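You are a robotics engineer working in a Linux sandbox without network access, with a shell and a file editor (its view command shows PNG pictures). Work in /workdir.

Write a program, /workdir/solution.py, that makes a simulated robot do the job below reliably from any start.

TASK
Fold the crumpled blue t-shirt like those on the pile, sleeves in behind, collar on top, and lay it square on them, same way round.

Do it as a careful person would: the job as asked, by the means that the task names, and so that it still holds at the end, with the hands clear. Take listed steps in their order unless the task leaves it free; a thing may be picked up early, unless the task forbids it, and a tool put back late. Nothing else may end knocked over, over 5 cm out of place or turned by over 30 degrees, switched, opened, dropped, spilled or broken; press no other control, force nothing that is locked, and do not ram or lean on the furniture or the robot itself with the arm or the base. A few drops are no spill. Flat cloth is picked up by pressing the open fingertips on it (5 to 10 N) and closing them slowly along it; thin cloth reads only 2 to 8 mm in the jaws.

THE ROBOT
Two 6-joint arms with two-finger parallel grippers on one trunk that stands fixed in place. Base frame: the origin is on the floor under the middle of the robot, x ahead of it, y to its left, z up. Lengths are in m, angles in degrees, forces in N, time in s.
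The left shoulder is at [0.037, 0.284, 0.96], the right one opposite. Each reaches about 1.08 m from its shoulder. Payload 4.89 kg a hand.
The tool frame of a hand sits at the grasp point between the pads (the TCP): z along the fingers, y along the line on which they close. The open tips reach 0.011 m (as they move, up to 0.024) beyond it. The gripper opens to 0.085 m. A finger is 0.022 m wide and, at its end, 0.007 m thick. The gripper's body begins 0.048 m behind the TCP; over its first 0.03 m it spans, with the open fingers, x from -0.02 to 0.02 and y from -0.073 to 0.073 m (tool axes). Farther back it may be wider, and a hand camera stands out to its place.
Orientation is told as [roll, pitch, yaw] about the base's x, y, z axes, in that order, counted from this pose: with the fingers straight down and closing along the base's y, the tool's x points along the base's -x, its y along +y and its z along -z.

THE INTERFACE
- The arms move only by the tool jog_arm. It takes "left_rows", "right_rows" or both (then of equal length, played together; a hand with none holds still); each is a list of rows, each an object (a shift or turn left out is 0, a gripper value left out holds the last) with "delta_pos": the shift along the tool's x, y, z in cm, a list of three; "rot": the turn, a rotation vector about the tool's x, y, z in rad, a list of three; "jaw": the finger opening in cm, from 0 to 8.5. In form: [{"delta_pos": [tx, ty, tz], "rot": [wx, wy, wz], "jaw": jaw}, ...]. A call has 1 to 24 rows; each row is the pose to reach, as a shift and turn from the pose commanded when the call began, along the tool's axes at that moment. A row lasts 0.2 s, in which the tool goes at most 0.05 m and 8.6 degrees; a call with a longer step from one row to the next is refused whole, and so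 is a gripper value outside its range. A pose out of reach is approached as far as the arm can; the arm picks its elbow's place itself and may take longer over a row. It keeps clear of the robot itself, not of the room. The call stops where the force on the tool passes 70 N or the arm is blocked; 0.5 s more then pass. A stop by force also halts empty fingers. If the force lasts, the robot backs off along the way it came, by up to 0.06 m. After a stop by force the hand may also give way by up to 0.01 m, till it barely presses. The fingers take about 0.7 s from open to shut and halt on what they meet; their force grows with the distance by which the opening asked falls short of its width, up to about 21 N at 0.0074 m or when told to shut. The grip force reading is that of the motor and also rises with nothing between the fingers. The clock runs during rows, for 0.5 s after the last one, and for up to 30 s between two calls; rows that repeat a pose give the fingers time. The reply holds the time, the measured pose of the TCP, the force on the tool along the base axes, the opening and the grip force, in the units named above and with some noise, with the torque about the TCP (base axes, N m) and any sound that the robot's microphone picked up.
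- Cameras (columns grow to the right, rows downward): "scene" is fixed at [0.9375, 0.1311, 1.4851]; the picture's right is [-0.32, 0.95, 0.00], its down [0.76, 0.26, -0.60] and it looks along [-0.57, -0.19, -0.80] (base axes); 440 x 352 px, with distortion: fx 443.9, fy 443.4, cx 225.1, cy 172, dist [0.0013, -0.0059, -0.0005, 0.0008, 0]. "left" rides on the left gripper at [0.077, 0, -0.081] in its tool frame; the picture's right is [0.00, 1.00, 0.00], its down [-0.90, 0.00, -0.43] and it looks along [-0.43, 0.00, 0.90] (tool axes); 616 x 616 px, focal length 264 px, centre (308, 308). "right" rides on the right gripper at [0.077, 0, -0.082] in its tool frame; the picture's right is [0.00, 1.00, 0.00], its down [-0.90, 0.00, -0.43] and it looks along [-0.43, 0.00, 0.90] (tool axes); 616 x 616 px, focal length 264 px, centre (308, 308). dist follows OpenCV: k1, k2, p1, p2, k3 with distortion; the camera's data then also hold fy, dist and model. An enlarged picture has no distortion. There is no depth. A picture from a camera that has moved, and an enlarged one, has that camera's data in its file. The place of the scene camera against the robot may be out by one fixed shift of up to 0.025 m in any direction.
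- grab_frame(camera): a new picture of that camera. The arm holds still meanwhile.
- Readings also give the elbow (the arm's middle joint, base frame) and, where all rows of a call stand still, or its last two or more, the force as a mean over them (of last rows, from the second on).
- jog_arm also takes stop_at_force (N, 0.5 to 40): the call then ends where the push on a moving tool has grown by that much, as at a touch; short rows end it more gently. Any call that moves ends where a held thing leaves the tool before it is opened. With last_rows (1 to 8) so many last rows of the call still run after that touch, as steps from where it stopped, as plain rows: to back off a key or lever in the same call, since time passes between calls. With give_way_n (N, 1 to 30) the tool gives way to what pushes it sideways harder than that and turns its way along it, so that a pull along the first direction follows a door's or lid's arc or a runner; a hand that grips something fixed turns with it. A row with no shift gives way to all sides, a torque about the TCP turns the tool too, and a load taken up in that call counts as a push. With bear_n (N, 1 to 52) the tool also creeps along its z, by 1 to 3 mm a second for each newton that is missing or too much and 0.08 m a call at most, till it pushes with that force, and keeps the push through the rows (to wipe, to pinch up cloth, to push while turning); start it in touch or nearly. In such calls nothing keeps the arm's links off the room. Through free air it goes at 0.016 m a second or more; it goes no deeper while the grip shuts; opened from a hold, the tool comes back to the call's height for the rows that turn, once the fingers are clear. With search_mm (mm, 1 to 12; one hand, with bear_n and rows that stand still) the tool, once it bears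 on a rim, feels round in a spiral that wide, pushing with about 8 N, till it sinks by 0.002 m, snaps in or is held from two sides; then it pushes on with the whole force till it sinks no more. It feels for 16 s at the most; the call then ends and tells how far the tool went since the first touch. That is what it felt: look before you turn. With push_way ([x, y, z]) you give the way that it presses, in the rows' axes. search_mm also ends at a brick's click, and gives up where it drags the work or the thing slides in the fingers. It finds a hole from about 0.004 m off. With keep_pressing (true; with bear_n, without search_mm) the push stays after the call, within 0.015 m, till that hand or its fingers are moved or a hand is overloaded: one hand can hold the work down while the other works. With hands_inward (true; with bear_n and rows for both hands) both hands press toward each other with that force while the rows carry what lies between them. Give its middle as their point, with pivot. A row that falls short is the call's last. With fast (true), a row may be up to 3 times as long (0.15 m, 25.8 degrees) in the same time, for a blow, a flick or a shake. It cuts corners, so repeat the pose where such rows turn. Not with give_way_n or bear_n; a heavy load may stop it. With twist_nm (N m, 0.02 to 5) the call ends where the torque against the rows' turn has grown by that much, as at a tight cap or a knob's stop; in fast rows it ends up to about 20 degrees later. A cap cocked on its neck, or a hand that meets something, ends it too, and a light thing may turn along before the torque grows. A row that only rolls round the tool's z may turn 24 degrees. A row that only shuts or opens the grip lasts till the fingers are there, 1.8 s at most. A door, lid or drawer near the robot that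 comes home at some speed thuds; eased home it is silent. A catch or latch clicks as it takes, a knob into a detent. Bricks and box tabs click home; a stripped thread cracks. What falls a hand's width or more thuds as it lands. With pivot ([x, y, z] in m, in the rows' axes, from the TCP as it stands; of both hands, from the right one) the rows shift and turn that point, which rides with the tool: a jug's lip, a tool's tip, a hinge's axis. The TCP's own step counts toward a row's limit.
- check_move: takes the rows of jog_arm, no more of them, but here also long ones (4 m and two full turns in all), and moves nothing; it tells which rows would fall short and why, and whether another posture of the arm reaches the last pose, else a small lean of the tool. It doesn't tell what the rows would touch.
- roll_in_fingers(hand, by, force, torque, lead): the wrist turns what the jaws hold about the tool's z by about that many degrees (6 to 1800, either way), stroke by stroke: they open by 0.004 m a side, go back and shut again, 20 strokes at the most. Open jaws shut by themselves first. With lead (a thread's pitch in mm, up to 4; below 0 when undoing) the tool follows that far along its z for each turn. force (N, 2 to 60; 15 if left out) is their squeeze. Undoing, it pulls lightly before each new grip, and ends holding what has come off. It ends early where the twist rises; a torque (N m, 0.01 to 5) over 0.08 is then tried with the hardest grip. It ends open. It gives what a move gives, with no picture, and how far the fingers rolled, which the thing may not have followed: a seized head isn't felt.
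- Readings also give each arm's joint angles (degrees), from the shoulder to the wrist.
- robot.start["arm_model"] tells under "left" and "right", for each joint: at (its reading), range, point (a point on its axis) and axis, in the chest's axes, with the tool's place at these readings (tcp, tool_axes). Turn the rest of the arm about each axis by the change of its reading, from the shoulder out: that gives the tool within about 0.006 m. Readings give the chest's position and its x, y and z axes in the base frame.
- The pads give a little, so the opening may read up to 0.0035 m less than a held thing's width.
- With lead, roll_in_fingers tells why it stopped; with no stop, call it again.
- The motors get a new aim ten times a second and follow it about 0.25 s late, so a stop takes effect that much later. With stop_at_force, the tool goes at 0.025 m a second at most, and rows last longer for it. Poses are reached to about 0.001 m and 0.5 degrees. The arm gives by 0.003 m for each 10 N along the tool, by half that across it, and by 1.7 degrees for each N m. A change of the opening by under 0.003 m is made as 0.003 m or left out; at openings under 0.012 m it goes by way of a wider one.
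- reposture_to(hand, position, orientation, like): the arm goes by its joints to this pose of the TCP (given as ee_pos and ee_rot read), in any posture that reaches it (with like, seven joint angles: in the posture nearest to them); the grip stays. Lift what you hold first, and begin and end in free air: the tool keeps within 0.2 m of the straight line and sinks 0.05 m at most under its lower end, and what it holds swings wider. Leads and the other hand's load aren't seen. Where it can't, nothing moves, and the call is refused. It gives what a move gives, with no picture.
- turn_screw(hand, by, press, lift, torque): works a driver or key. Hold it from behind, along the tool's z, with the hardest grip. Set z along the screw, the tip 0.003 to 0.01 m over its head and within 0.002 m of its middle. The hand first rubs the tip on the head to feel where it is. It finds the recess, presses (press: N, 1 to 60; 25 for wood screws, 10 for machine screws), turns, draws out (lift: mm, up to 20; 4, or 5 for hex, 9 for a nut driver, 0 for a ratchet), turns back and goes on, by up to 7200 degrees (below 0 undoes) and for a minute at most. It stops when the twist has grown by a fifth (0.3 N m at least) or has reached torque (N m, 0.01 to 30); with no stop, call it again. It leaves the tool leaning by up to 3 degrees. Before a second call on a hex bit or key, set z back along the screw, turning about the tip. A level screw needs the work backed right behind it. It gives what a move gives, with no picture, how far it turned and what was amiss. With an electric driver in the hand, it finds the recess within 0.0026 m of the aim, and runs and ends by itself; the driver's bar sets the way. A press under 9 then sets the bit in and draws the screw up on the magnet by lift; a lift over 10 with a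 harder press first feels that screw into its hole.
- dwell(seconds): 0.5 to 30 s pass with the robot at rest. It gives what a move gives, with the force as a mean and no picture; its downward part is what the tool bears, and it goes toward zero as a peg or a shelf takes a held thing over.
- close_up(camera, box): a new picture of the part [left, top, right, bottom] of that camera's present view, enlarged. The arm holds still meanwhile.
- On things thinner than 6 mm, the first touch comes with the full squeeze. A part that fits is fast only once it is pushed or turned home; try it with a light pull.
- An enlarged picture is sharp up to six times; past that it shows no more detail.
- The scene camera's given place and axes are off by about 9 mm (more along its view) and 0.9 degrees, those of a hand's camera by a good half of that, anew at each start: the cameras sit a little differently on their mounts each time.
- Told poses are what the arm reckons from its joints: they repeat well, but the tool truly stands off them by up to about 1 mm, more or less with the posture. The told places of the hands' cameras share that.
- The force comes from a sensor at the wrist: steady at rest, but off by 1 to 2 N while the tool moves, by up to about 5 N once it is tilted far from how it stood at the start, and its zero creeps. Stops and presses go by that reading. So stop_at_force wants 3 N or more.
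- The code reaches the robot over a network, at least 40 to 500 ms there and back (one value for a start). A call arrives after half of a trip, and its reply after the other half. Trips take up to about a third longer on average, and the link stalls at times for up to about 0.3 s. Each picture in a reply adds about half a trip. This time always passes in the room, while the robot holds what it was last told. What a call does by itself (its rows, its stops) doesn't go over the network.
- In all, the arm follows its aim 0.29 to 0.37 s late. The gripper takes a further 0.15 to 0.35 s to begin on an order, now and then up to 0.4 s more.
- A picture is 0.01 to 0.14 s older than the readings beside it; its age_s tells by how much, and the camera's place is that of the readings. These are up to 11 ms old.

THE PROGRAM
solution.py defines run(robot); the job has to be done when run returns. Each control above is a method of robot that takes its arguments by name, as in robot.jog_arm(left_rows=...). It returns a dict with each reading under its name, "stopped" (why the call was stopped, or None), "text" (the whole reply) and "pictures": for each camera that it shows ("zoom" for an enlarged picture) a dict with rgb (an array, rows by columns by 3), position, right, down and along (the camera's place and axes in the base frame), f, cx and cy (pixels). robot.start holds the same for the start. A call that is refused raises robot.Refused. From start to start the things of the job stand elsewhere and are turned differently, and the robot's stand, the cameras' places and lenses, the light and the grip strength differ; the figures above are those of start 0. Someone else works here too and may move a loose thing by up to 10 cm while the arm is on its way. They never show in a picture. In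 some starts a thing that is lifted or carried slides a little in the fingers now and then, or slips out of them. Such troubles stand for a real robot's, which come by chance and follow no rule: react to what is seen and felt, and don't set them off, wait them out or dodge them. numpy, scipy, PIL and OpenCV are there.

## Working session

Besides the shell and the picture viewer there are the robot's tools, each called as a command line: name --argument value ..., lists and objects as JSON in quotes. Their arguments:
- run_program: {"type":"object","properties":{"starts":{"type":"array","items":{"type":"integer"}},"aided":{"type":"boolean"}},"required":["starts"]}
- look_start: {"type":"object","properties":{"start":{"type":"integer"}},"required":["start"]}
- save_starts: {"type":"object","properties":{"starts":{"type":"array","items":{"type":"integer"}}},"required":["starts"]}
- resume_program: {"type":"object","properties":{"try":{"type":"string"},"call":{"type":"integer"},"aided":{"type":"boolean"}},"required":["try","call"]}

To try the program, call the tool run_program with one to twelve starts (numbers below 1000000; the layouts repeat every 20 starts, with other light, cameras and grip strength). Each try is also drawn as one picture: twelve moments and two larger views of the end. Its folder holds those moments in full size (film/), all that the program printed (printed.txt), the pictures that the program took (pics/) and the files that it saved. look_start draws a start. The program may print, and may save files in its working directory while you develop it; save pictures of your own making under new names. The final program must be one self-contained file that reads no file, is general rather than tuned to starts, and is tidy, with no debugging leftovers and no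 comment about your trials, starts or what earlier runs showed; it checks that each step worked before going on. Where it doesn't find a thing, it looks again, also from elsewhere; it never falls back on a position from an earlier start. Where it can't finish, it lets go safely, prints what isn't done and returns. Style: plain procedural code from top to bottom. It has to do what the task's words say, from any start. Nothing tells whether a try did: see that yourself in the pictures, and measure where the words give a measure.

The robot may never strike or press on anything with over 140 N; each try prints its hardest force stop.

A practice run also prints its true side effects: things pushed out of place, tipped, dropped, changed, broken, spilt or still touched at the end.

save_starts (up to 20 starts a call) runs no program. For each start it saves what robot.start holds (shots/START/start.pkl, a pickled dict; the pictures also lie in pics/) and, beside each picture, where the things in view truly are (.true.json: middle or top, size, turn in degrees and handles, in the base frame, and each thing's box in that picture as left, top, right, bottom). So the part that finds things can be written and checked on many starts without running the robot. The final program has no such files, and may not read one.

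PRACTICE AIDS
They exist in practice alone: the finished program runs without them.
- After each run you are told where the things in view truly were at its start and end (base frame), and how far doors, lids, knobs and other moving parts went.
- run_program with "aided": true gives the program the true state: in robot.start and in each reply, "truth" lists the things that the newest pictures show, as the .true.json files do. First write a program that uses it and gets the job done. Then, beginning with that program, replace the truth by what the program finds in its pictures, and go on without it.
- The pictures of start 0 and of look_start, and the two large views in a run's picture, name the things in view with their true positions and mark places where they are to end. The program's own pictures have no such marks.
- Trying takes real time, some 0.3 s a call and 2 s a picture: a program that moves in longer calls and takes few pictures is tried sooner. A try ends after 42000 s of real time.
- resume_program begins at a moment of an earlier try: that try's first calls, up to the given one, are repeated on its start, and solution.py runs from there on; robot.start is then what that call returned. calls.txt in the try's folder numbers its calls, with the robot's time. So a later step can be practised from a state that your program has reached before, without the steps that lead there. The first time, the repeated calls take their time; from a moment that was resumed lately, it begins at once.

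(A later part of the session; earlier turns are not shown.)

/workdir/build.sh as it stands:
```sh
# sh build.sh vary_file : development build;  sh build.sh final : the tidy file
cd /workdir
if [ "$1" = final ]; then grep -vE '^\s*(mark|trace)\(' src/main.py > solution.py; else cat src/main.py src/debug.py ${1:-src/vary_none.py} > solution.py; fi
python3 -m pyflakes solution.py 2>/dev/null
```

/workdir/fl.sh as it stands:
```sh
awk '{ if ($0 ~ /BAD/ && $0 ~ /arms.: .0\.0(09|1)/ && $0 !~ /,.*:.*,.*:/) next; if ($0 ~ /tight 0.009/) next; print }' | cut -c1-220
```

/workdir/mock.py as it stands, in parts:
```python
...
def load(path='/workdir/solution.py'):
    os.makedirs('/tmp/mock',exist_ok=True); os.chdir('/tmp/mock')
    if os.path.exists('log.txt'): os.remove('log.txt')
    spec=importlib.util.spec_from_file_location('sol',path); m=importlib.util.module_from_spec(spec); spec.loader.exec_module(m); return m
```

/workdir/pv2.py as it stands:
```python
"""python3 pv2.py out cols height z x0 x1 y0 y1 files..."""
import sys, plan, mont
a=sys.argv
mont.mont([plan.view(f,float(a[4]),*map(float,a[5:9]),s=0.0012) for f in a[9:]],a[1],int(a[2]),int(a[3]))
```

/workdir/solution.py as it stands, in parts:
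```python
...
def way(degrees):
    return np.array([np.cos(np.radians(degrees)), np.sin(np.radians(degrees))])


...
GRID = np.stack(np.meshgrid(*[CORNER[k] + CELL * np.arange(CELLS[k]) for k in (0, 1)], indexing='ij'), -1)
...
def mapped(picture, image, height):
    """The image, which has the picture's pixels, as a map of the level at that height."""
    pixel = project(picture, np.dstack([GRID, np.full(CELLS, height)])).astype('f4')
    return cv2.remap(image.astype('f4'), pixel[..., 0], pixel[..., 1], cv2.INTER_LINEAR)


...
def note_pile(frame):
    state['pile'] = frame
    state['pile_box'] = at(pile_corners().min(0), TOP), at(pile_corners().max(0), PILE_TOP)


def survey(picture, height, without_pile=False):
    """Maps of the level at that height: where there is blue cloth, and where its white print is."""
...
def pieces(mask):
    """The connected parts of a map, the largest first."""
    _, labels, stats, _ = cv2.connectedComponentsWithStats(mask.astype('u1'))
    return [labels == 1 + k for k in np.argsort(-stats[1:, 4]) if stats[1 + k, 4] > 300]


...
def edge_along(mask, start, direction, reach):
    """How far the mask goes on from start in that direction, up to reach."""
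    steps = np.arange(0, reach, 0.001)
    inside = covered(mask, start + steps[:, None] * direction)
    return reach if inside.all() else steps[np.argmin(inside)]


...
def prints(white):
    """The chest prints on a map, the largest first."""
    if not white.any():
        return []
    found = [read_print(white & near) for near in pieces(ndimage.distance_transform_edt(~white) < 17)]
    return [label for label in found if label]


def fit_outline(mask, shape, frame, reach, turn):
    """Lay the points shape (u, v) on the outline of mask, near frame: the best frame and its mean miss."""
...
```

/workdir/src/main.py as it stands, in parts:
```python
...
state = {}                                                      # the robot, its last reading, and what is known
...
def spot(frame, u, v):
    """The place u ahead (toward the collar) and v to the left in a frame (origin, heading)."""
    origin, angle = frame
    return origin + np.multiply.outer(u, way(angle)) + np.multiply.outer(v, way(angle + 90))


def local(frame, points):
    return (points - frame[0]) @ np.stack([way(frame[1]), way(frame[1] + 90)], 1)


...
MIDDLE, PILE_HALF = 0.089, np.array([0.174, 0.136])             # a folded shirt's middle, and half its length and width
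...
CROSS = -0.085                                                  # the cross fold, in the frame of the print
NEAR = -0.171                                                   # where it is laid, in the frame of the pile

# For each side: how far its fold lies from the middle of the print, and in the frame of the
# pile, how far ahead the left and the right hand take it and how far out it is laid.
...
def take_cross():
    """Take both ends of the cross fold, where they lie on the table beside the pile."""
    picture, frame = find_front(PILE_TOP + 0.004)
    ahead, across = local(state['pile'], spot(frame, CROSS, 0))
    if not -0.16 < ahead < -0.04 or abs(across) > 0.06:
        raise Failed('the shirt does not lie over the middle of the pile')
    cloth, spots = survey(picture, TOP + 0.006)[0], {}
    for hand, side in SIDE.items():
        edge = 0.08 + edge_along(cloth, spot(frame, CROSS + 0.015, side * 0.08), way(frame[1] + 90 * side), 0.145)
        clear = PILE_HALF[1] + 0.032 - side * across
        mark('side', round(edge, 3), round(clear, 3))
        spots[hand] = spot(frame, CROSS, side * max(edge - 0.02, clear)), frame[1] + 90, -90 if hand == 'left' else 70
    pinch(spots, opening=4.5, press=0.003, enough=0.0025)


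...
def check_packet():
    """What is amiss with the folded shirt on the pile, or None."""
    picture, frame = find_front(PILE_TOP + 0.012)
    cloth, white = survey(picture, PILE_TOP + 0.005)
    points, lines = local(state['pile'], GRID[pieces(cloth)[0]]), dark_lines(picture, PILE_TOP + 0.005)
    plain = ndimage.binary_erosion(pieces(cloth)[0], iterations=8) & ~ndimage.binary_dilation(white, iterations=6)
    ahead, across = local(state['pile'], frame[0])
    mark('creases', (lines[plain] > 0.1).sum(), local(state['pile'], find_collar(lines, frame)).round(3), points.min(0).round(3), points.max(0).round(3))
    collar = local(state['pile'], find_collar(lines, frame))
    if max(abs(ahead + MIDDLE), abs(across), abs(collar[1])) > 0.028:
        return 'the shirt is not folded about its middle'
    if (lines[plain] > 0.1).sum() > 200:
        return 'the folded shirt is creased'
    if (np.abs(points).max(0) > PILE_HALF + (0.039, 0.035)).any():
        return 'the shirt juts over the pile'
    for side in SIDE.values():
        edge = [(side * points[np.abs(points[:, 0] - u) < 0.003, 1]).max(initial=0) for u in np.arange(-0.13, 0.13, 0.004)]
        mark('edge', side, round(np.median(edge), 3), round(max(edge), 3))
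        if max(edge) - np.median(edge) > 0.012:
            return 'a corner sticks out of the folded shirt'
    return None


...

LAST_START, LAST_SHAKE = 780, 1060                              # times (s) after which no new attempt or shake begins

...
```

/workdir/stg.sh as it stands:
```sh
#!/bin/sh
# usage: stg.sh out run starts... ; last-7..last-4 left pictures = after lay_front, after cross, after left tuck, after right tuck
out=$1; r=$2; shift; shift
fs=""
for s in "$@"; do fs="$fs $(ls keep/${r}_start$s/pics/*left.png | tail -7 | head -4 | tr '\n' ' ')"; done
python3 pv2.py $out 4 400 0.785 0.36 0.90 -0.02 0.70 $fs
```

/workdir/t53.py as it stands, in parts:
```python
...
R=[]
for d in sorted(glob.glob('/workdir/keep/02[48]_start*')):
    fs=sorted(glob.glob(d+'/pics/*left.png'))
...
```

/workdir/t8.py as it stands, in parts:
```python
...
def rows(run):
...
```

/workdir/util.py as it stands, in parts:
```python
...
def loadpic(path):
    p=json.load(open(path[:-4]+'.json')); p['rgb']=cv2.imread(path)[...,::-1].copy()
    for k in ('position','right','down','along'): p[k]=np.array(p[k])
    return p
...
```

```bash
cd /workdir; python3 - <<'E'
s=open('src/main.py').read()
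def rep(a,b):
    global s
    assert s.count(a)==1,a
    s=s.replace(a,b)
rep("""        spots[hand] = spot(frame, CROSS, side * max(edge - 0.02, clear)), frame[1] + 90, -90 if hand == 'left' else 70
""","""        u, v = local(state['pile'], spot(frame, CROSS, side * max(edge - 0.02, clear)))
        spots[hand] = spot(state['pile'], max(u, NEAREST), v), frame[1] + 90, -90 if hand == 'left' else 70
""")
rep("""# where it is laid, in the frame of the pile
""","""# where it is laid, in the frame of the pile
NEAREST = -0.123                                                # taken nearer than this in that frame, it comes out too low
""")
rep("""    if (np.abs(points).max(0) > PILE_HALF + (0.039, 0.035)).any():
""","""    if (np.abs(points).max(0) > PILE_HALF + (0.039, 0.035)).any() or np.ptp(points[:, 0]) / 2 > PILE_HALF[0] + 0.023:
""")
rep("LAST_START, LAST_SHAKE = 780, 1060   ","LAST_START, LAST_SHAKE = 1050, 1330  ")
open('src/main.py','w').write(s)
E
sh build.sh final; diff solution_028.py solution.py; grep -nE 'mark|trace|truth|open\(' solution.py; cp solution.py solution_029.py; cp src/main.py src/main_029.py; timeout 100 python3 -W ignore t1.py 0 0 | sh fl.sh | tail -8
```

```text
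721a722
> NEAREST = -0.123                                                # taken nearer than this in that frame, it comes out too low
774c775,776
<         spots[hand] = spot(frame, CROSS, side * max(edge - 0.02, clear)), frame[1] + 90, -90 if hand == 'left' else 70
---
>         u, v = local(state['pile'], spot(frame, CROSS, side * max(edge - 0.02, clear)))
>         spots[hand] = spot(state['pile'], max(u, NEAREST), v), frame[1] + 90, -90 if hand == 'left' else 70
843c845
<     if (np.abs(points).max(0) > PILE_HALF + (0.039, 0.035)).any():
---
>     if (np.abs(points).max(0) > PILE_HALF + (0.039, 0.035)).any() or np.ptp(points[:, 0]) / 2 > PILE_HALF[0] + 0.023:
866c868
< LAST_START, LAST_SHAKE = 780, 1060                              # times (s) after which no new attempt or shake begins
---
> LAST_START, LAST_SHAKE = 1050, 1330                             # times (s) after which no new attempt or shake begins
1 t=2 3 r[ 0.32 -0.23  1.06](0,0) BAD {'right panel': (0.003, 0)}
The shirt lies folded on the pile.
case 0 None think 15 t 275
```

run_program --starts '[72,73]'

```text
start 72: the program ran to its end; ended at 366 s after 137 calls; force stops 0; side effects: none; picture: runs/029_start72/film.png
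truly, at the start (base frame, m): blue work t-shirt middle [0.759, -0.069, 0.779], its own corners (two of the hem, then the upper outer ends) [[0.64, -0.013, 0.742], [0.715, -0.046, 0.742], [0.74, -0.135, 0.741], [0.692, 0.059, 0.741]], the middle of its top edge [0.879, -0.091, 0.742], 14% lying open; folded work t-shirt middle [0.691, 0.515, 0.769], turned -88.0 degrees
truly, at the end (base frame, m): blue work t-shirt middle [0.676, 0.503, 0.789], its own corners (two of the hem, then the upper outer ends) [[0.814, 0.563, 0.781], [0.814, 0.459, 0.781], [0.712, 0.52, 0.784], [0.736, 0.49, 0.78]], the middle of its top edge [0.866, 0.51, 0.781], 31% lying open
truly, parts that move: crane pump handle turns from 0 (shut) to 40 (open) degrees: -0 at the start, -0 to -0 on the way, -0 at the end
The shirt lies folded on the pile.

start 73: the program ran to its end; ended at 1508 s after 517 calls; force stops 0; side effects: clean tees was pushed out of place; picture: runs/029_start73/film.png
truly, at the start (base frame, m): blue work t-shirt middle [0.759, -0.07, 0.779], its own corners (two of the hem, then the upper outer ends) [[0.64, -0.013, 0.742], [0.715, -0.046, 0.742], [0.74, -0.136, 0.741], [0.692, 0.059, 0.741]], the middle of its top edge [0.879, -0.091, 0.742], 14% lying open
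truly, at the end (base frame, m): blue work t-shirt middle [0.573, 0.048, 0.772], its own corners (two of the hem, then the upper outer ends) [[0.526, 0.06, 0.743], [0.416, 0.039, 0.742], [0.589, -0.026, 0.741], [0.544, 0.098, 0.766]], the middle of its top edge [0.692, 0.038, 0.768], 16% lying open
truly, parts that move: crane pump handle turns from 0 (shut) to 40 (open) degrees: -0 at the start, -0 to -0 on the way, -0 at the end
Attempt 1 fell short: the shirt does not lie over the middle of the pile.
Attempt 2 fell short: the shirt does not lie over the middle of the pile.
The pile may not be back in its place: a move was refused (row 1 steps farther than a row can; nothing moved).
The shirt is not neatly folded: the shirt does not lie over the middle of the pile.
```

```bash
cd /workdir; for d in runs/029_*; do mkdir -p keep/$(basename $d); cp -r $d/pics keep/$(basename $d)/; done; python3 -W ignore meas.py 029; sed 's/02\[48\]_start/029_start/' t53.py > t54.py; python3 -W ignore t54.py | head -5; sh stg.sh v/a.jpg 029 72 73
```

```text
72 pile 0.265 x 0.345  packet +19 x  +5 mm  edges l/r/near/far  +6 +12  +4  +1  jut 4  collar  +5  turn +1.5  creases 89
[[72.     0.511  0.514  0.088  0.088 -0.088 -0.102  0.365  0.298]]
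[0.088 0.001 0.   ] 0.0 0.0
[0.088 0.001 0.   ] 0.0 0.0Traceback (most recent call last):
  File "/workdir/meas.py", line 12, in <module>
    f=[m.fit_outline(cloth,m.FOLDED,l['frame'],0.015,4) for l in m.prints(white)][0][0]; pile=(m.spot(f,m.MIDDLE,0),f[1]); m.note_pile(pile)
      ~~~~~~~~~~~~~~~~~~~~~~~~~~~~~~~~~~~~~~~~~~~~~~~~~~~~~~~~~~~~~~~~~~~~~~~~~~~^^^
IndexError: list index out of range
```

View /workdir/v/a.jpg

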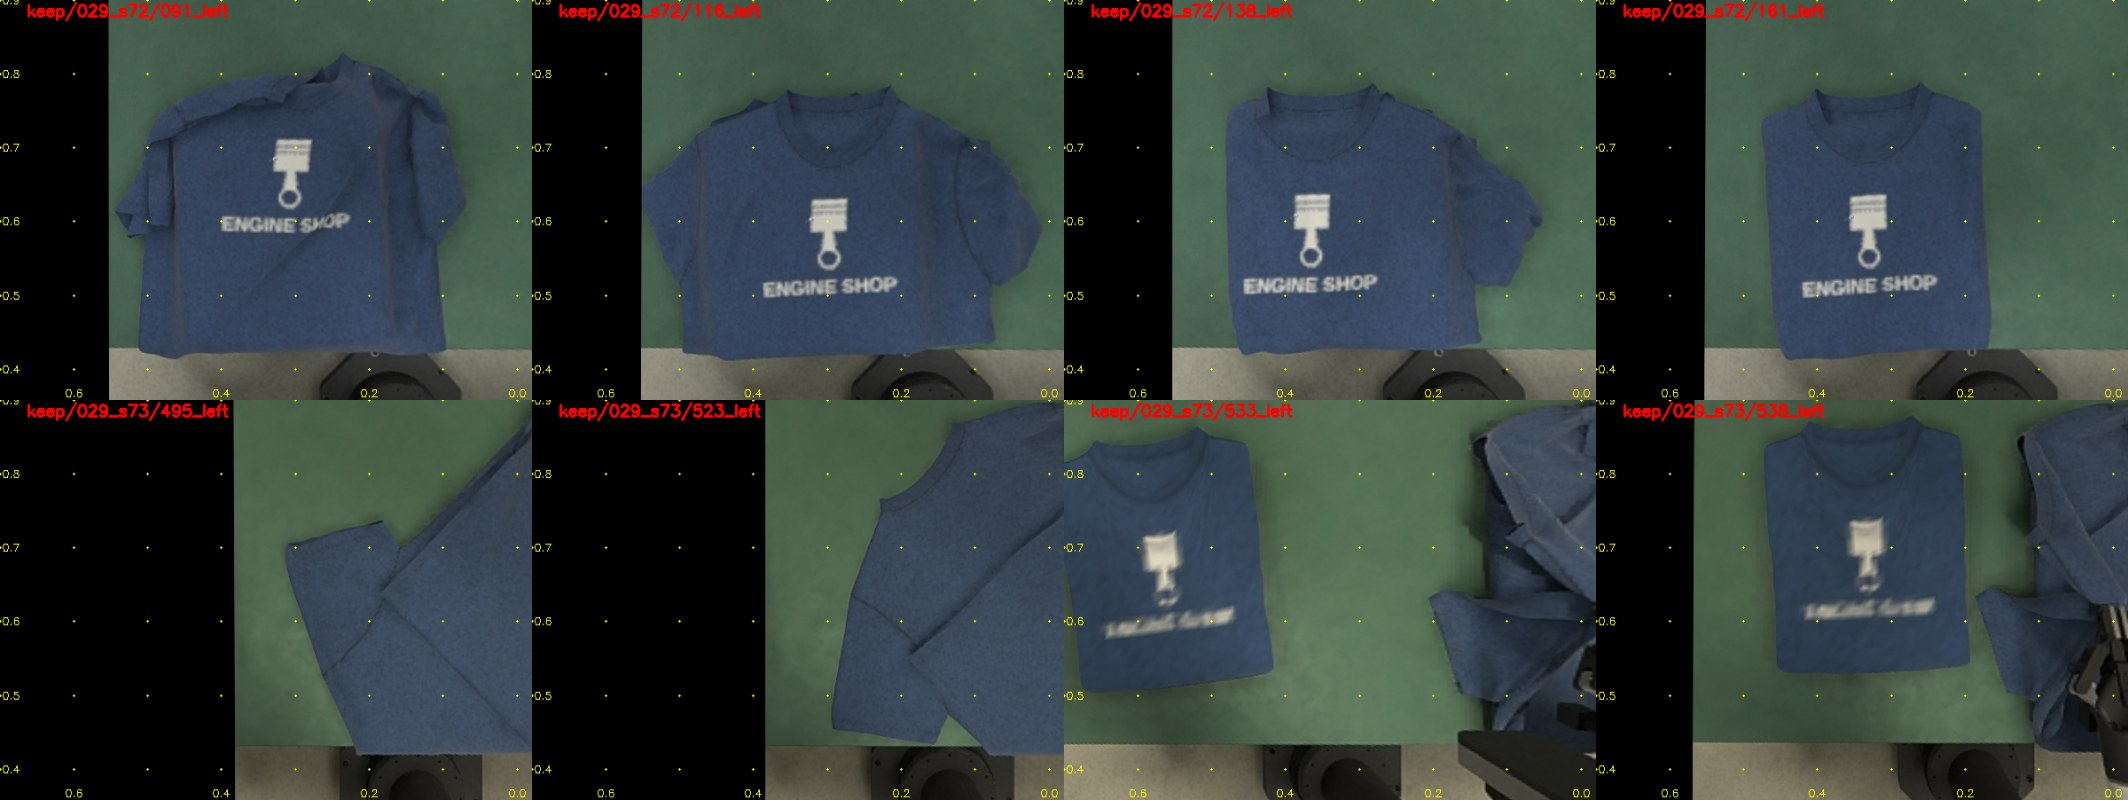

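```bash
cd /workdir; cmp solution.py solution_029.py && echo same; cat > t55.py <<'E'
import mock,util,glob,json,numpy as np,sys
m=mock.load('/workdir/solution.py')
out=[]
for d in ('/workdir/keep/029_start73','/workdir/keep/028_start69'):
    fs=sorted(glob.glob(d+'/pics/*left.png'))
    pos=[json.load(open(f[:-4]+'.json')) for f in fs]
    pos=[np.array(p.get('position',p.get('pos'))) for p in pos]
    ok=[p[1]<0.37 and p[0]<0.62 and abs(p[2]-1.34)<0.015 for p in pos]
    if '73' in d: print([(f[-12:-9],p.round(2).tolist()) for f,p in zip(fs,pos)],file=sys.stderr)
    ks=[i for i in range(1,len(ok)) if ok[i] and not ok[i-1]]
    for k in ks[:3 if '73' in d else 1]:
        p0,p1=[util.loadpic(fs[j]) for j in (k-2,k)]
        cloth,white=m.survey(p0,m.PILE_TOP)
        f=[m.fit_outline(cloth,m.FOLDED,l['frame'],0.015,4) for l in m.prints(white)][0][0]; pile=(m.spot(f,m.MIDDLE,0),f[1])
        f1=m.prints(m.survey(p1,m.PILE_TOP+0.004)[1])[0]['frame']
        print(d[-2:],k,pile,f1,m.local(pile,m.spot(f1,m.CROSS,0)),file=sys.stderr)
        out+=[fs[k-5][9:],fs[k-1][9:],fs[k][9:]]
print(' '.join(out))
E
python3 pv2.py v/a.jpg 3 520 0.76 0.34 1.06 -0.2 0.62 $(python3 -W ignore t55.py); tail -32 runs/029_start73/calls.txt | tr '\n' ';'; ls keep/029_start73/pics | grep png | tail -30 | tr '\n' ' '
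```

```text
same
485 1415.8 s jog_arm;486 1416.2 s grab_frame;487 1419.3 s jog_arm;488 1421.2 s jog_arm;489 1424.6 s jog_arm;490 1430.6 s jog_arm;491 1434.3 s jog_arm;492 1435.9 s jog_arm;493 1437.1 s jog_arm;494 1441.1 s jog_arm;495 1444.5 s jog_arm;496 1449.2 s jog_arm;497 1454.1 s jog_arm;498 1456.4 s jog_arm;499 1457.8 s jog_arm;500 1460.6 s jog_arm;501 1464.7 s jog_arm;502 1465.1 s grab_frame;503 1467.3 s jog_arm;504 1468.5 s jog_arm;505 1471.1 s jog_arm;506 1475.0 s jog_arm;507 1478.4 s jog_arm;508 1486.4 s jog_arm;509 1492.4 s jog_arm;510 1494.5 s jog_arm;511 1496.9 s jog_arm;512 1498.1 s jog_arm;513 1503.1 s jog_arm;514 1504.7 s jog_arm;515 1505.9 s jog_arm;516 1508.2 s jog_arm;250_left.png 256_left.png 260_left.png 262_left.png 278_left.png 293_left.png 297_left.png 302_left.png 304_left.png 314_right.png 328_left.png 337_right.png 351_left.png 363_right.png 379_left.png 390_right.png 412_left.png 425_right.png 439_left.png 450_right.png 468_left.png 480_right.png 495_left.png 507_right.png 523_left.png 533_left.png 538_left.png 542_left.png 544_left.png 561_left.png [('000', [0.58, 0.17, 1.09]), ('005', [0.72, 0.55, 1.3]), ('007', [0.68, 0.26, 1.34]), ('043', [0.68, 0.26, 1.34]), ('056', [0.69, 0.57, 1.3]), ('063', [0.71, 0.34, 1.3]), ('068', [0.61, 0.33, 1.3]), ('070', [0.68, 0.25, 1.35]), ('089', [0.59, 0.31, 1.34]), ('105', [0.61, 0.33, 1.3]), ('110', [0.71, 0.33, 1.3]), ('116', [0.69, 0.57, 1.3]), ('118', [0.68, 0.25, 1.35]), ('151', [0.68, 0.26, 1.34]), ('186', [0.68, 0.25, 1.35]), ('213', [0.68, 0.26, 1.34]), ('240', [0.68, 0.25, 1.35]), ('250', [0.69, 0.57, 1.3]), ('256', [0.71, 0.34, 1.3]), ('260', [0.61, 0.33, 1.3]), ('262', [0.68, 0.26, 1.34]), ('278', [0.59, 0.31, 1.34]), ('293', [0.61, 0.33, 1.3]), ('297', [0.71, 0.33, 1.3]), ('302', [0.69, 0.58, 1.3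]), ('304', [0.68, 0.25, 1.34]), ('328', [0.68, 0.26, 1.35]), ('351', [0.68, 0.25, 1.35]), ('379', [0.68, 0.25, 1.35]), ('412', [0.68, 0.25, 1.35]), ('439', [0.68, 0.26, 1.35]), ('468', [0.68, 0.26, 1.34]), ('495', [0.68, 0.25, 1.35]), ('523', [0.68, 0.25, 1.35]), ('533', [0.69, 0.57, 1.3]), ('538', [0.71, 0.34, 1.3]), ('542', [0.61, 0.33, 1.3]), ('544', [0.68, 0.25, 1.34]), ('561', [0.58, 0.31, 1.34])]
73 8 (array([0.60486099, 0.32612627]), np.float64(2.466666666666667)) (array([0.57127208, 0.27075223]), np.float64(10.0)) [-0.12020733 -0.06502088]
73 21 (array([0.60632986, 0.32959628]), np.float64(1.366666666666666)) (array([0.57814538, 0.25781439]), np.float64(11.5)) [-0.11356259 -0.08604411]
73 38 (array([0.60583329, 0.33437409]), np.float64(0.766666666666666)) (array([0.56924326, 0.26649134]), np.float64(11.0)) [-0.12114292 -0.08248795]
69 19 (array([0.60537917, 0.33797342]), np.float64(0.9666666666666666)) (array([0.56799882, 0.27143549]), np.float64(10.5)) [-0.12232368 -0.07997564]
```

View /workdir/v/a.jpg

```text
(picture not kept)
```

View /workdir/runs/029_start73/film.png

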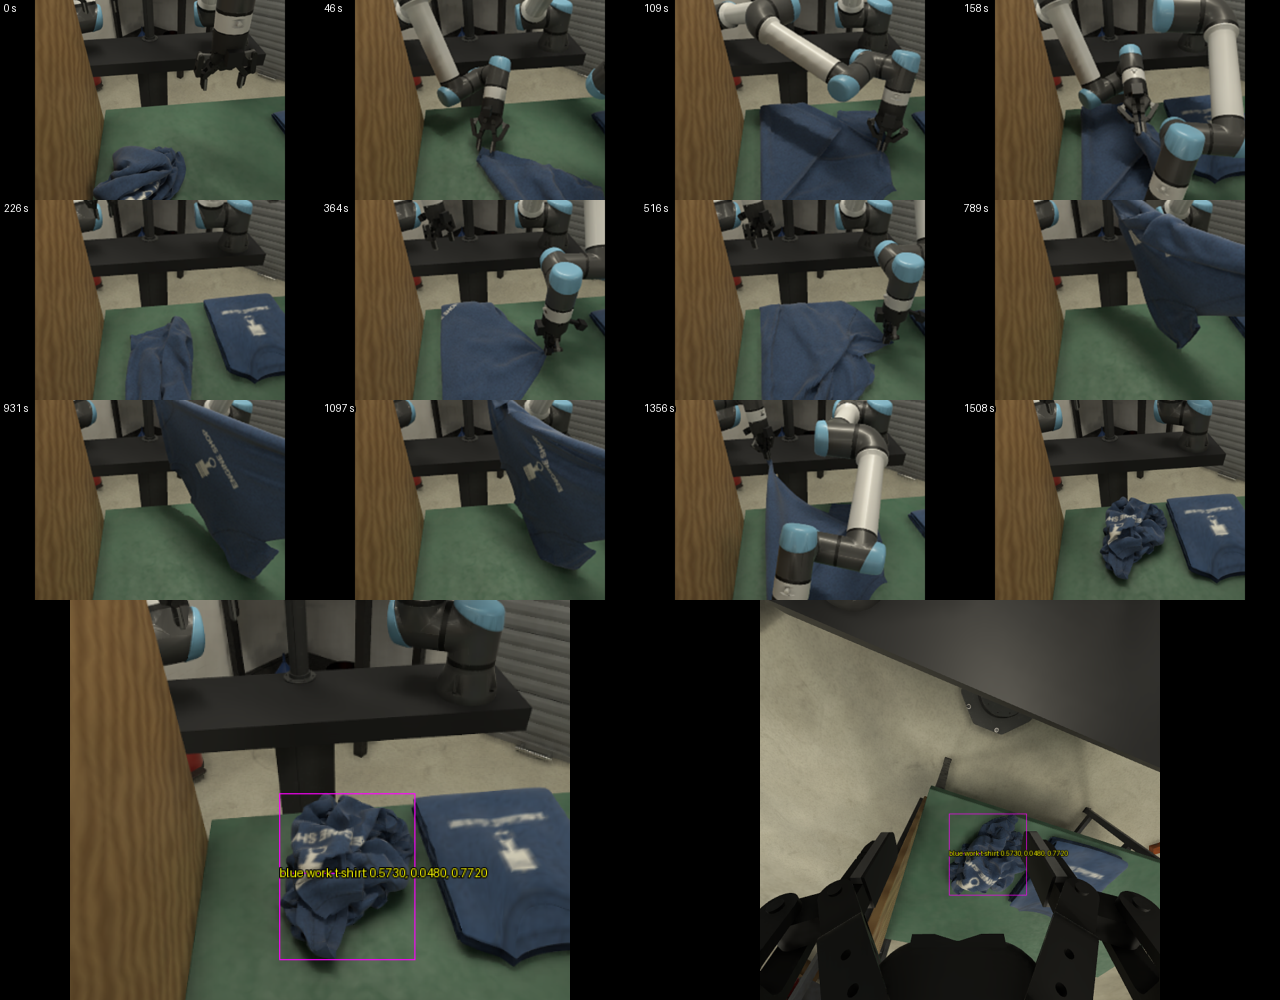

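```bash
cd /workdir; ls keep/029_start73/pics | head -30 | tr '\n' ' '; ls keep; cat > t56.py <<'E'
import mock,util,glob,json,numpy as np,sys,cv2,pickle
from scipy import ndimage
m=mock.load('/workdir/solution.py')
R=[]
def crop(p,h,x0,x1,y0,y1,marks=(),s=1):
    im=m.mapped(p,p['rgb'],h)
    i0,i1,j0,j1=[int(round(v)) for v in ((x0-0.3)/0.002,(x1-0.3)/0.002,(y0+0.3)/0.002,(y1+0.3)/0.002)]
    im=im[i0:i1,j0:j1]; im=np.clip(im*1.5,0,255).astype('u1')
    im=cv2.resize(im,None,fx=s,fy=s,interpolation=cv2.INTER_CUBIC)
    for q in marks: cv2.circle(im,(int((q[1]-y0)/0.002*s),int((q[0]-x0)/0.002*s)),3,(255,0,0),-1)
    return np.ascontiguousarray(im[::-1,::-1,::-1])
for d in sorted(glob.glob('/workdir/keep/02[489]_start*')):
    fs=sorted(glob.glob(d+'/pics/*left.png'))
    pos=[json.load(open(f[:-4]+'.json')) for f in fs]
    pos=[np.array(p.get('position',p.get('pos'))) for p in pos]
    ok=[p[1]<0.37 and p[0]<0.62 and abs(p[2]-1.34)<0.015 for p in pos]
    for k in [i for i in range(1,len(ok)) if ok[i] and not ok[i-1]]:
        ks=max(j for j in range(k-1) if abs(pos[j][1]-0.255)<0.02 and pos[j][2]>1.32)
        ps,p0,pf,p1=[util.loadpic(fs[j]) for j in (ks,k-2,k-1,k)]
        cloth,white=m.survey(p0,m.PILE_TOP)
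        f=[m.fit_outline(cloth,m.FOLDED,l['frame'],0.015,4) for l in m.prints(white)][0][0]; pile=(m.spot(f,m.MIDDLE,0),f[1])
        m.note_pile((np.array([0.69,0.57]),0.0))
        cloth=m.pieces(m.survey(ps,m.TOP+0.006,True)[0])[0]
        frame=m.fit_outline(cloth,m.YOKE,(np.array([0.675,-0.02]),48.0),0.08,10)[0]
        frame,miss=m.fit_outline(cloth,m.SHOULDERS,frame,0.01,3)
        inner,outward=m.spot(frame,0.14,np.array([0.19,-0.138])),(m.way(frame[1]),m.way(frame[1]-30))
        near,far=[p+(m.edge_along(cloth,p,out,0.103)-0.018)*out for p,out in zip(inner,outward)]
        m.note_pile(pile)
        c2=m.pieces(m.survey(pf,m.TOP+0.006,True)[0])[0]
        rim=m.GRID[np.abs(m.CELL*ndimage.distance_transform_edt(c2)-0.017)<m.CELL]; far2=rim[np.linalg.norm(rim-far,axis=1).argmin()]
        f1=m.prints(m.survey(p1,m.PILE_TOP+0.004)[1])[0]['frame']
        ac=m.local(pile,m.spot(f1,m.CROSS,0))
        im=np.hstack([crop(ps,0.745,0.4,1.06,-0.18,0.34,(near,far)),crop(pf,0.745,0.4,1.06,-0.18,0.2,(far2,)),crop(p1,0.77,0.3,0.96,0.02,0.58)])
        cv2.putText(im,'%s %s %+d %+.0f'%(d[-2:],fs[k][-12:-9],1000*ac[1],f1[1]),(5,18),0,0.6,(0,255,255),2)
        R.append((ac[1],d[-2:],fs[k][-12:-9],f1[1],f1[0][0],frame[1],miss,*m.local(frame,near),*m.local(frame,far),*m.local(frame,far2),far2[0],im))
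R.sort(key=lambda r:r[0])
for r in R: print('%+.3f %s %s turn %+5.1f x %.3f | ang %.0f miss %.4f near %.3f %.3f far %.3f %.3f far2 %.3f %.3f  fx %.3f'%r[:-1])
pickle.dump(R,open('/workdir/v/R.pkl','wb'))
ims=[r[-1] for r in R]
for n,part in (('a',ims[:15]),('b',ims[15:33])):
    while len(part)%3: part.append(part[0]*0)
    cv2.imwrite(f'/workdir/v/{n}.jpg',np.vstack([np.hstack(part[i:i+3]) for i in range(0,len(part),3)]))
E
python3 -W ignore t56.py
```

```text
000_left.json 000_left.png 000_right.json 000_right.png 000_scene.json 000_scene.png 005_left.json 005_left.png 007_left.json 007_left.png 021_right.json 021_right.png 043_left.json 043_left.png 056_left.json 056_left.png 063_left.json 063_left.png 068_left.json 068_left.png 070_left.json 070_left.png 089_left.json 089_left.png 105_left.json 105_left.png 110_left.json 110_left.png 116_left.json 116_left.png 024_start48
024_start49
024_start50
024_start51
024_start52
024_start53
024_start54
024_start55
024_start56
024_start57
024_start58
024_start59
028_start60
028_start61
028_start62
028_start63
028_start64
028_start65
028_start66
028_start67
028_start68
028_start69
028_start70
028_start71
029_start72
029_start73
-0.086 73 278 turn +11.5 x 0.578 | ang 49 miss 0.0031 near 0.198 0.190 far 0.203 -0.174 far2 0.203 -0.175  fx 0.904
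-0.082 73 561 turn +11.0 x 0.569 | ang 46 miss 0.0032 near 0.200 0.190 far 0.199 -0.172 far2 0.198 -0.172  fx 0.894
-0.080 69 241 turn +10.5 x 0.568 | ang 53 miss 0.0037 near 0.197 0.190 far 0.206 -0.176 far2 0.208 -0.176  fx 0.924
-0.065 73 089 turn +10.0 x 0.571 | ang 49 miss 0.0024 near 0.199 0.190 far 0.207 -0.177 far2 0.207 -0.175  fx 0.952
-0.058 63 379 turn  +8.0 x 0.556 | ang 47 miss 0.0035 near 0.199 0.190 far 0.211 -0.179 far2 0.212 -0.178  fx 0.938
-0.052 71 294 turn  +7.0 x 0.575 | ang 51 miss 0.0031 near 0.200 0.190 far 0.205 -0.176 far2 0.205 -0.175  fx 0.908
-0.050 64 087 turn  +9.5 x 0.590 | ang 44 miss 0.0047 near 0.192 0.190 far 0.200 -0.173 far2 0.199 -0.172  fx 0.910
-0.047 60 087 turn +10.5 x 0.561 | ang 50 miss 0.0041 near 0.191 0.190 far 0.201 -0.174 far2 0.201 -0.173  fx 0.912
-0.045 67 085 turn  +7.5 x 0.564 | ang 51 miss 0.0028 near 0.199 0.190 far 0.207 -0.176 far2 0.207 -0.176  fx 0.920
-0.040 59 087 turn  +5.5 x 0.592 | ang 53 miss 0.0037 near 0.200 0.190 far 0.199 -0.172 far2 0.179 -0.168  fx 0.932
-0.029 63 094 turn  +6.0 x 0.543 | ang 50 miss 0.0036 near 0.202 0.190 far 0.197 -0.171 far2 0.197 -0.170  fx 0.894
-0.025 48 088 turn  +4.5 x 0.617 | ang 54 miss 0.0039 near 0.189 0.190 far 0.197 -0.171 far2 0.183 -0.165  fx 0.910
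-0.025 58 161 turn  +1.5 x 0.607 | ang 51 miss 0.0049 near 0.199 0.190 far 0.201 -0.173 far2 0.187 -0.173  fx 0.896
-0.018 72 091 turn  +0.5 x 0.598 | ang 52 miss 0.0031 near 0.197 0.190 far 0.208 -0.177 far2 0.207 -0.176  fx 0.936
-0.010 68 083 turn  +7.0 x 0.579 | ang 48 miss 0.0047 near 0.207 0.190 far 0.199 -0.172 far2 0.195 -0.169  fx 0.898
-0.009 51 097 turn  +0.5 x 0.594 | ang 50 miss 0.0025 near 0.200 0.190 far 0.207 -0.177 far2 0.199 -0.172  fx 0.960
-0.008 69 377 turn  +1.5 x 0.591 | ang 47 miss 0.0028 near 0.201 0.190 far 0.200 -0.173 far2 0.198 -0.171  fx 0.904
-0.006 61 092 turn  +4.5 x 0.590 | ang 48 miss 0.0033 near 0.202 0.190 far 0.201 -0.173 far2 0.200 -0.174  fx 0.912
-0.004 53 141 turn  +2.5 x 0.607 | ang 51 miss 0.0026 near 0.199 0.190 far 0.206 -0.176 far2 0.192 -0.179  fx 0.906
+0.003 54 146 turn  -1.5 x 0.592 | ang 48 miss 0.0033 near 0.199 0.190 far 0.204 -0.175 far2 0.183 -0.175  fx 0.904
+0.006 50 088 turn  +1.5 x 0.589 | ang 51 miss 0.0033 near 0.199 0.190 far 0.207 -0.176 far2 0.171 -0.185  fx 0.896
+0.006 60 335 turn  +0.5 x 0.587 | ang 52 miss 0.0044 near 0.201 0.190 far 0.204 -0.175 far2 0.204 -0.176  fx 0.912
+0.008 66 096 turn  +0.0 x 0.584 | ang 49 miss 0.0029 near 0.199 0.190 far 0.201 -0.173 far2 0.203 -0.174  fx 0.960
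+0.008 56 101 turn  +1.0 x 0.602 | ang 54 miss 0.0026 near 0.199 0.190 far 0.206 -0.176 far2 0.197 -0.174  fx 0.952
+0.009 62 092 turn  +1.0 x 0.586 | ang 48 miss 0.0029 near 0.199 0.190 far 0.205 -0.175 far2 0.205 -0.175  fx 0.932
+0.010 55 082 turn  +0.5 x 0.597 | ang 52 miss 0.0024 near 0.198 0.190 far 0.208 -0.177 far2 0.166 -0.180  fx 0.952
+0.014 70 090 turn  +1.0 x 0.586 | ang 55 miss 0.0030 near 0.201 0.190 far 0.207 -0.177 far2 0.206 -0.176  fx 0.964
+0.017 71 090 turn  -3.5 x 0.572 | ang 52 miss 0.0028 near 0.200 0.190 far 0.208 -0.178 far2 0.208 -0.179  fx 0.948
+0.027 65 084 turn  +2.0 x 0.568 | ang 50 miss 0.0029 near 0.200 0.190 far 0.207 -0.177 far2 0.208 -0.177  fx 0.946
+0.037 57 089 turn  -1.5 x 0.588 | ang 51 miss 0.0031 near 0.198 0.190 far 0.210 -0.179 far2 0.192 -0.177  fx 0.934
+0.039 49 082 turn  -1.5 x 0.597 | ang 50 miss 0.0026 near 0.200 0.190 far 0.208 -0.178 far2 0.176 -0.175  fx 0.920
+0.055 52 080 turn  -1.0 x 0.592 | ang 50 miss 0.0032 near 0.199 0.190 far 0.207 -0.177 far2 0.191 -0.172  fx 0.914
```

View /workdir/v/a.jpg

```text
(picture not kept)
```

View /workdir/v/b.jpg

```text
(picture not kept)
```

```bash
cd /workdir; cat > t57.py <<'E'
import mock,util,glob,json,numpy as np,sys,cv2,pickle
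m=mock.load('/workdir/solution.py')
R=pickle.load(open('/workdir/v/R.pkl','rb'))
m.note_pile((np.array([0.69,0.57]),0.0)); rows=[]
for d in sorted(glob.glob('/workdir/keep/02[489]_start*')):
    fs=sorted(glob.glob(d+'/pics/*left.png'))
    p=next(q for q in map(util.loadpic,fs[1:]) if abs(q['position'][1]-0.255)<0.02)
    P=m.GRID[m.pieces(m.survey(p,m.TOP+0.006,True)[0])[0]]
    e=[np.sort(P@m.way(a))[-60:].mean() for a in (0,30,90,180)]
    rows.append((d[-2:],*e,[(round(1000*r[0]),float(r[3]),round(float(r[4]),3)) for r in R if r[1]==d[-2:]]))
mean=np.mean([r[1:5] for r in rows],0); print(mean)
for r in sorted(rows,key=lambda r:(int(r[0])>59,r[2])): print(r[0],(1000*(np.array(r[1:5])-mean)).round(),r[5])
E
python3 -W ignore t57.py; cat t1.py | head -70; cat src/exp_base2.py src/e2.py; cat src/debug.py
```

```text
[ 0.89208846  0.73799941  0.07212436 -0.63291538]
50 [-9. -6.  4. 10.] [(6, 1.5, 0.589)]
48 [-3. -4. -5. -0.] [(-25, 4.5, 0.617)]
53 [-5. -3. -0.  3.] [(-4, 2.5, 0.607)]
54 [ 5. -1. -8.  0.] [(3, -1.5, 0.592)]
56 [1. 0. 1. 3.] [(8, 1.0, 0.602)]
59 [ 7.  1. -7. -2.] [(-40, 5.5, 0.592)]
51 [ 7.  1. -6. -0.] [(-9, 0.5, 0.594)]
55 [ 7.  3. -3. -4.] [(10, 0.5, 0.597)]
52 [-1.  4.  9.  1.] [(55, -1.0, 0.592)]
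58 [13.  6. -6. -2.] [(-25, 1.5, 0.607)]
57 [ 7.  8.  4. -4.] [(37, -1.5, 0.588)]
49 [ 9. 13. 12. -5.] [(39, -1.5, 0.597)]
69 [-46. -35.  -2.  -2.] [(-80, 10.5, 0.568), (-8, 1.5, 0.591)]
73 [-3. -5. -7. -0.] [(-86, 11.5, 0.578), (-82, 11.0, 0.569), (-65, 10.0, 0.571)]
63 [-9. -4.  6. 10.] [(-58, 8.0, 0.556), (-29, 6.0, 0.543)]
64 [-2. -4. -5.  2.] [(-50, 9.5, 0.59)]
72 [-1. -3. -5. -1.] [(-18, 0.5, 0.598)]
70 [ 0. -2. -2.  3.] [(14, 1.0, 0.586)]
67 [-4. -2.  2.  3.] [(-45, 7.5, 0.564)]
60 [-1.  0.  3.  6.] [(-47, 10.5, 0.561), (6, 0.5, 0.587)]
68 [0. 1. 1. 2.] [(-10, 7.0, 0.579)]
71 [ 3.  2.  1. -2.] [(-52, 7.0, 0.575), (17, -3.5, 0.572)]
62 [2. 4. 4. 0.] [(9, 1.0, 0.586)]
66 [ 8.  7. -1. -9.] [(8, 0.0, 0.584)]
61 [ 8. 10.  5. -7.] [(-6, 4.5, 0.59)]
65 [ 7. 10.  7. -6.] [(27, 2.0, 0.568)]
import mock, numpy as np, sys, inspect
W=(230,230,240)
def dry(case,home,verbose,slip=None):
    m=mock.load(); open('log.txt','a').close()
    def poly(fr,pts): return m.spot(fr,*np.array(pts,float).T)
    def label(fr,z): return [(poly(fr,[(-.01,-.093),(-.01,.093),(.01,.093),(.01,-.093)]),z,W),(poly(fr,[(.025,-.012),(.025,.012),(.123,.025),(.123,-.025)]),z,W)]
    top=[(0,.24),(-.01,.285),(.13,.35),(.215,.205)]+m.NECKLINE
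    def scene(s):
        stack=inspect.stack(); names=[f.function for f in stack]
        p=m.state.get('pile',home); pf=(m.spot(p,-0.089,0),p[1]); base=[(m.spot(pf,*m.FOLDED.T),0.779,mock.BLUE)]; out=base+label(pf,0.779)
        def tri(tip,d):
            tip=np.array(tip); d=m.way(d); e=np.array([-d[1],d[0]]); return [([tip,tip+0.2*d+0.1*e,tip+0.2*d-0.1*e],0.745,mock.BLUE)]
        if 'find_stack' in names or 'find_pile' in names: return out
        if 'take_diagonal' in names: s.hung=True; return tri((0.52,0.06),25)+out
        if 'take_shoulders' in names or 'spread' in names and getattr(s,'hung',0):
            s.hung=False
            return [(poly((np.array([0.68,-0.03]),48.),[(-.2,0.05),(-.2,.24)]+m.mirrored(top)[:-3]+[(0.1,-0.27)]),0.745,mock.BLUE)]+out
        if 'find_front' in names:
            if 'take_cross' in names:
                s.k=0
                fr=(m.spot(p,-0.04,0.02*(case%3-1)),p[1]+3); sh=m.mirrored([(-.15,0),(-.15,.22)]+top)
            else:
                s.k=getattr(s,'k',0)+1
                fr=(m.spot(p,-0.09,[0,(-0.045,-0.075)[case//6%2],0.012,0][s.k]),p[1]+1); sh=m.mirrored([(-.085,0),(-.085,.22)]+top)
                if 'check_packet' in names: sh=m.FOLDED
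            return base+[(poly(fr,sh),0.745,mock.BLUE)]+label(fr,0.785)
        return (tri((0.53,0.03),0) if 'tail' in m.state else tri((0.69,0.06),270))+out
    r=mock.Mock(case,scene,verbose=verbose); r.slip=slip
    m.run(r); print('case',case,slip,'think %.0f t %.0f'%(r.think,r.t)); 
    L=open('log.txt').read()
    print(''.join(l for l in open('log.txt') if not l.startswith('#') and 'picture' not in l and (verbose or 'Traceback' in L or 'tight' in l or 'FAILED' in l)),end='')
if __name__=='__main__':
    piles=[(np.array([0.7,0.515]),-3.),(np.array([0.69,0.6]),14.),(np.array([0.69,0.55]),3.)]
    for k,c in enumerate(sys.argv[2:]):
        c,*slip=c.split(':'); c=int(c)
        dry(c,piles[c%3],k<int(sys.argv[1]),slip or None)


PILES = {49: ([0.6097, 0.3399], 3.4), 50: ([0.5963, 0.3311], 2.87), 54: ([0.6068, 0.3225], 2.5), 51: ([0.6069, 0.3252], 2.33)}


def resumed(robot, start, holding=HANDS):
    state.clear()
    state.update(robot=robot, reading=robot.start, holding=set(holding), shaken=True, away=True)
    note_pile((np.array(PILES[start][0]), PILES[start][1]))
    print('hands', [np.round(local(state['pile'], place(h)[:2]), 3) for h in HANDS], [np.round(aim_of(h)) for h in HANDS], [width(h) for h in HANDS])


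def snap(name, cams=('left', 'right', 'scene')):
    from PIL import Image
    for cam in cams:
        Image.fromarray(state['robot'].grab_frame(camera=cam)['pictures'][cam]['rgb']).save(f'x{name}_{cam}.jpg', quality=92)
    print(name, round(span_now(), 3), [np.round(aim_of(h)) for h in HANDS], [state['reading'][h + '_force'] for h in HANDS])


def top(name):
    from PIL import Image
    pile = state['pile']
    pic = view_from(spot(pile, -0.02, 0.04), PILE_TOP + 0.48)
    g = np.stack(np.meshgrid(np.arange(0.25, -0.23, -0.001), np.arange(0.3, -0.36, -0.001), indexing='ij'), -1)
    xy = spot(pile, g[..., 0], g[..., 1])
    px = project(pic, np.dstack([xy, np.full(xy.shape[:2], 0.785)])).astype('f4')
    Image.fromarray(cv2.remap(pic['rgb'], px[..., 0], px[..., 1], cv2.INTER_CUBIC)).save(f'x{name}_top.jpg', quality=92)
    for l in prints(survey(pic, PILE_TOP + 0.008)[1])[:1]:
        print(name, np.round(local(pile, l['frame'][0]), 3), l['frame'][1] - pile[1], round(l['width'], 3), round(l['height'], 3))


def vary(robot):
    pass


def _run(robot):
    PILES[49] = ([0.6923, 0.5713], 4.83)
    resumed(robot, 49, ())
    take_shoulders(*spread())
    lay_front()
    find_front(PILE_TOP + 0.004)


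import time
T0 = time.time()


def log(*a):
    with open('log.txt', 'a') as f:
        print(*a, file=f)


def truth():
    for t in state['reading'].get('truth', []) or []:
        if 'own_corners' in t:
            return t


def shape():
    t = truth()
    if t:
        return np.round(1000 * local(state['pile'], np.array(t['corners'])[:, :2])).astype(int).tolist(), t.get('top_z')


class Cut(BaseException):
    pass


def trace(name, r):
    state['n'] = state.get('n', 0) + 1
    t = truth()
    log(f"#{state['n']} t={r['time_s']} w={time.time()-T0:.0f}", *[f"{h[0]}:{r[h+'_ee_pos']} a({aim_of(h)[0]:.0f},{aim_of(h)[1]:.0f}) F{r[h+'_force']} w{1000*r[h+'_gripper_width']:.1f} g{r[h+'_gripper_force']}" for h in HANDS],
        '\n     T %s n%s open %s' % (t['own_corners'], t['neck'], t['lies_open']) if t else '')
    for k in r:
        if not k.startswith(('stopped', 'stops')) and k not in ('text', 'time_s', 'truth', 'pictures', 'arm_model') and not k.startswith(('left_', 'right_', 'chest', 'left joints', 'right joints')):
            log('  !!', k, r[k])
    if r['stopped'] and 'as much as was asked' not in r['stopped']:
        log('  !! stopped:', r['stopped'])
    if r['time_s'] > CUT:
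        raise Cut()


def mark(*a):
    log('==', ' '.join(map(str, a)).replace('np.float64', '').replace('array', ''))


def kind(hand):
    t = truth()
    if t:
        d = np.linalg.norm(np.array(t['own_corners']) - place(hand), axis=1)
        return f'{hand[0]}{d.argmin()}:{d.min():.3f}'


def _init(self, *a):
    Exception.__init__(self, *a)
    mark('FAILED', *a)


Failed.__init__ = _init
_run, CUT = run, 9999


def run(robot):
    try:
        vary(robot)
        _run(robot)
    except Cut:
        print('cut')
    except Exception as e:
        import traceback
        log(traceback.format_exc())
        print('ERR', repr(e)[:100])
```

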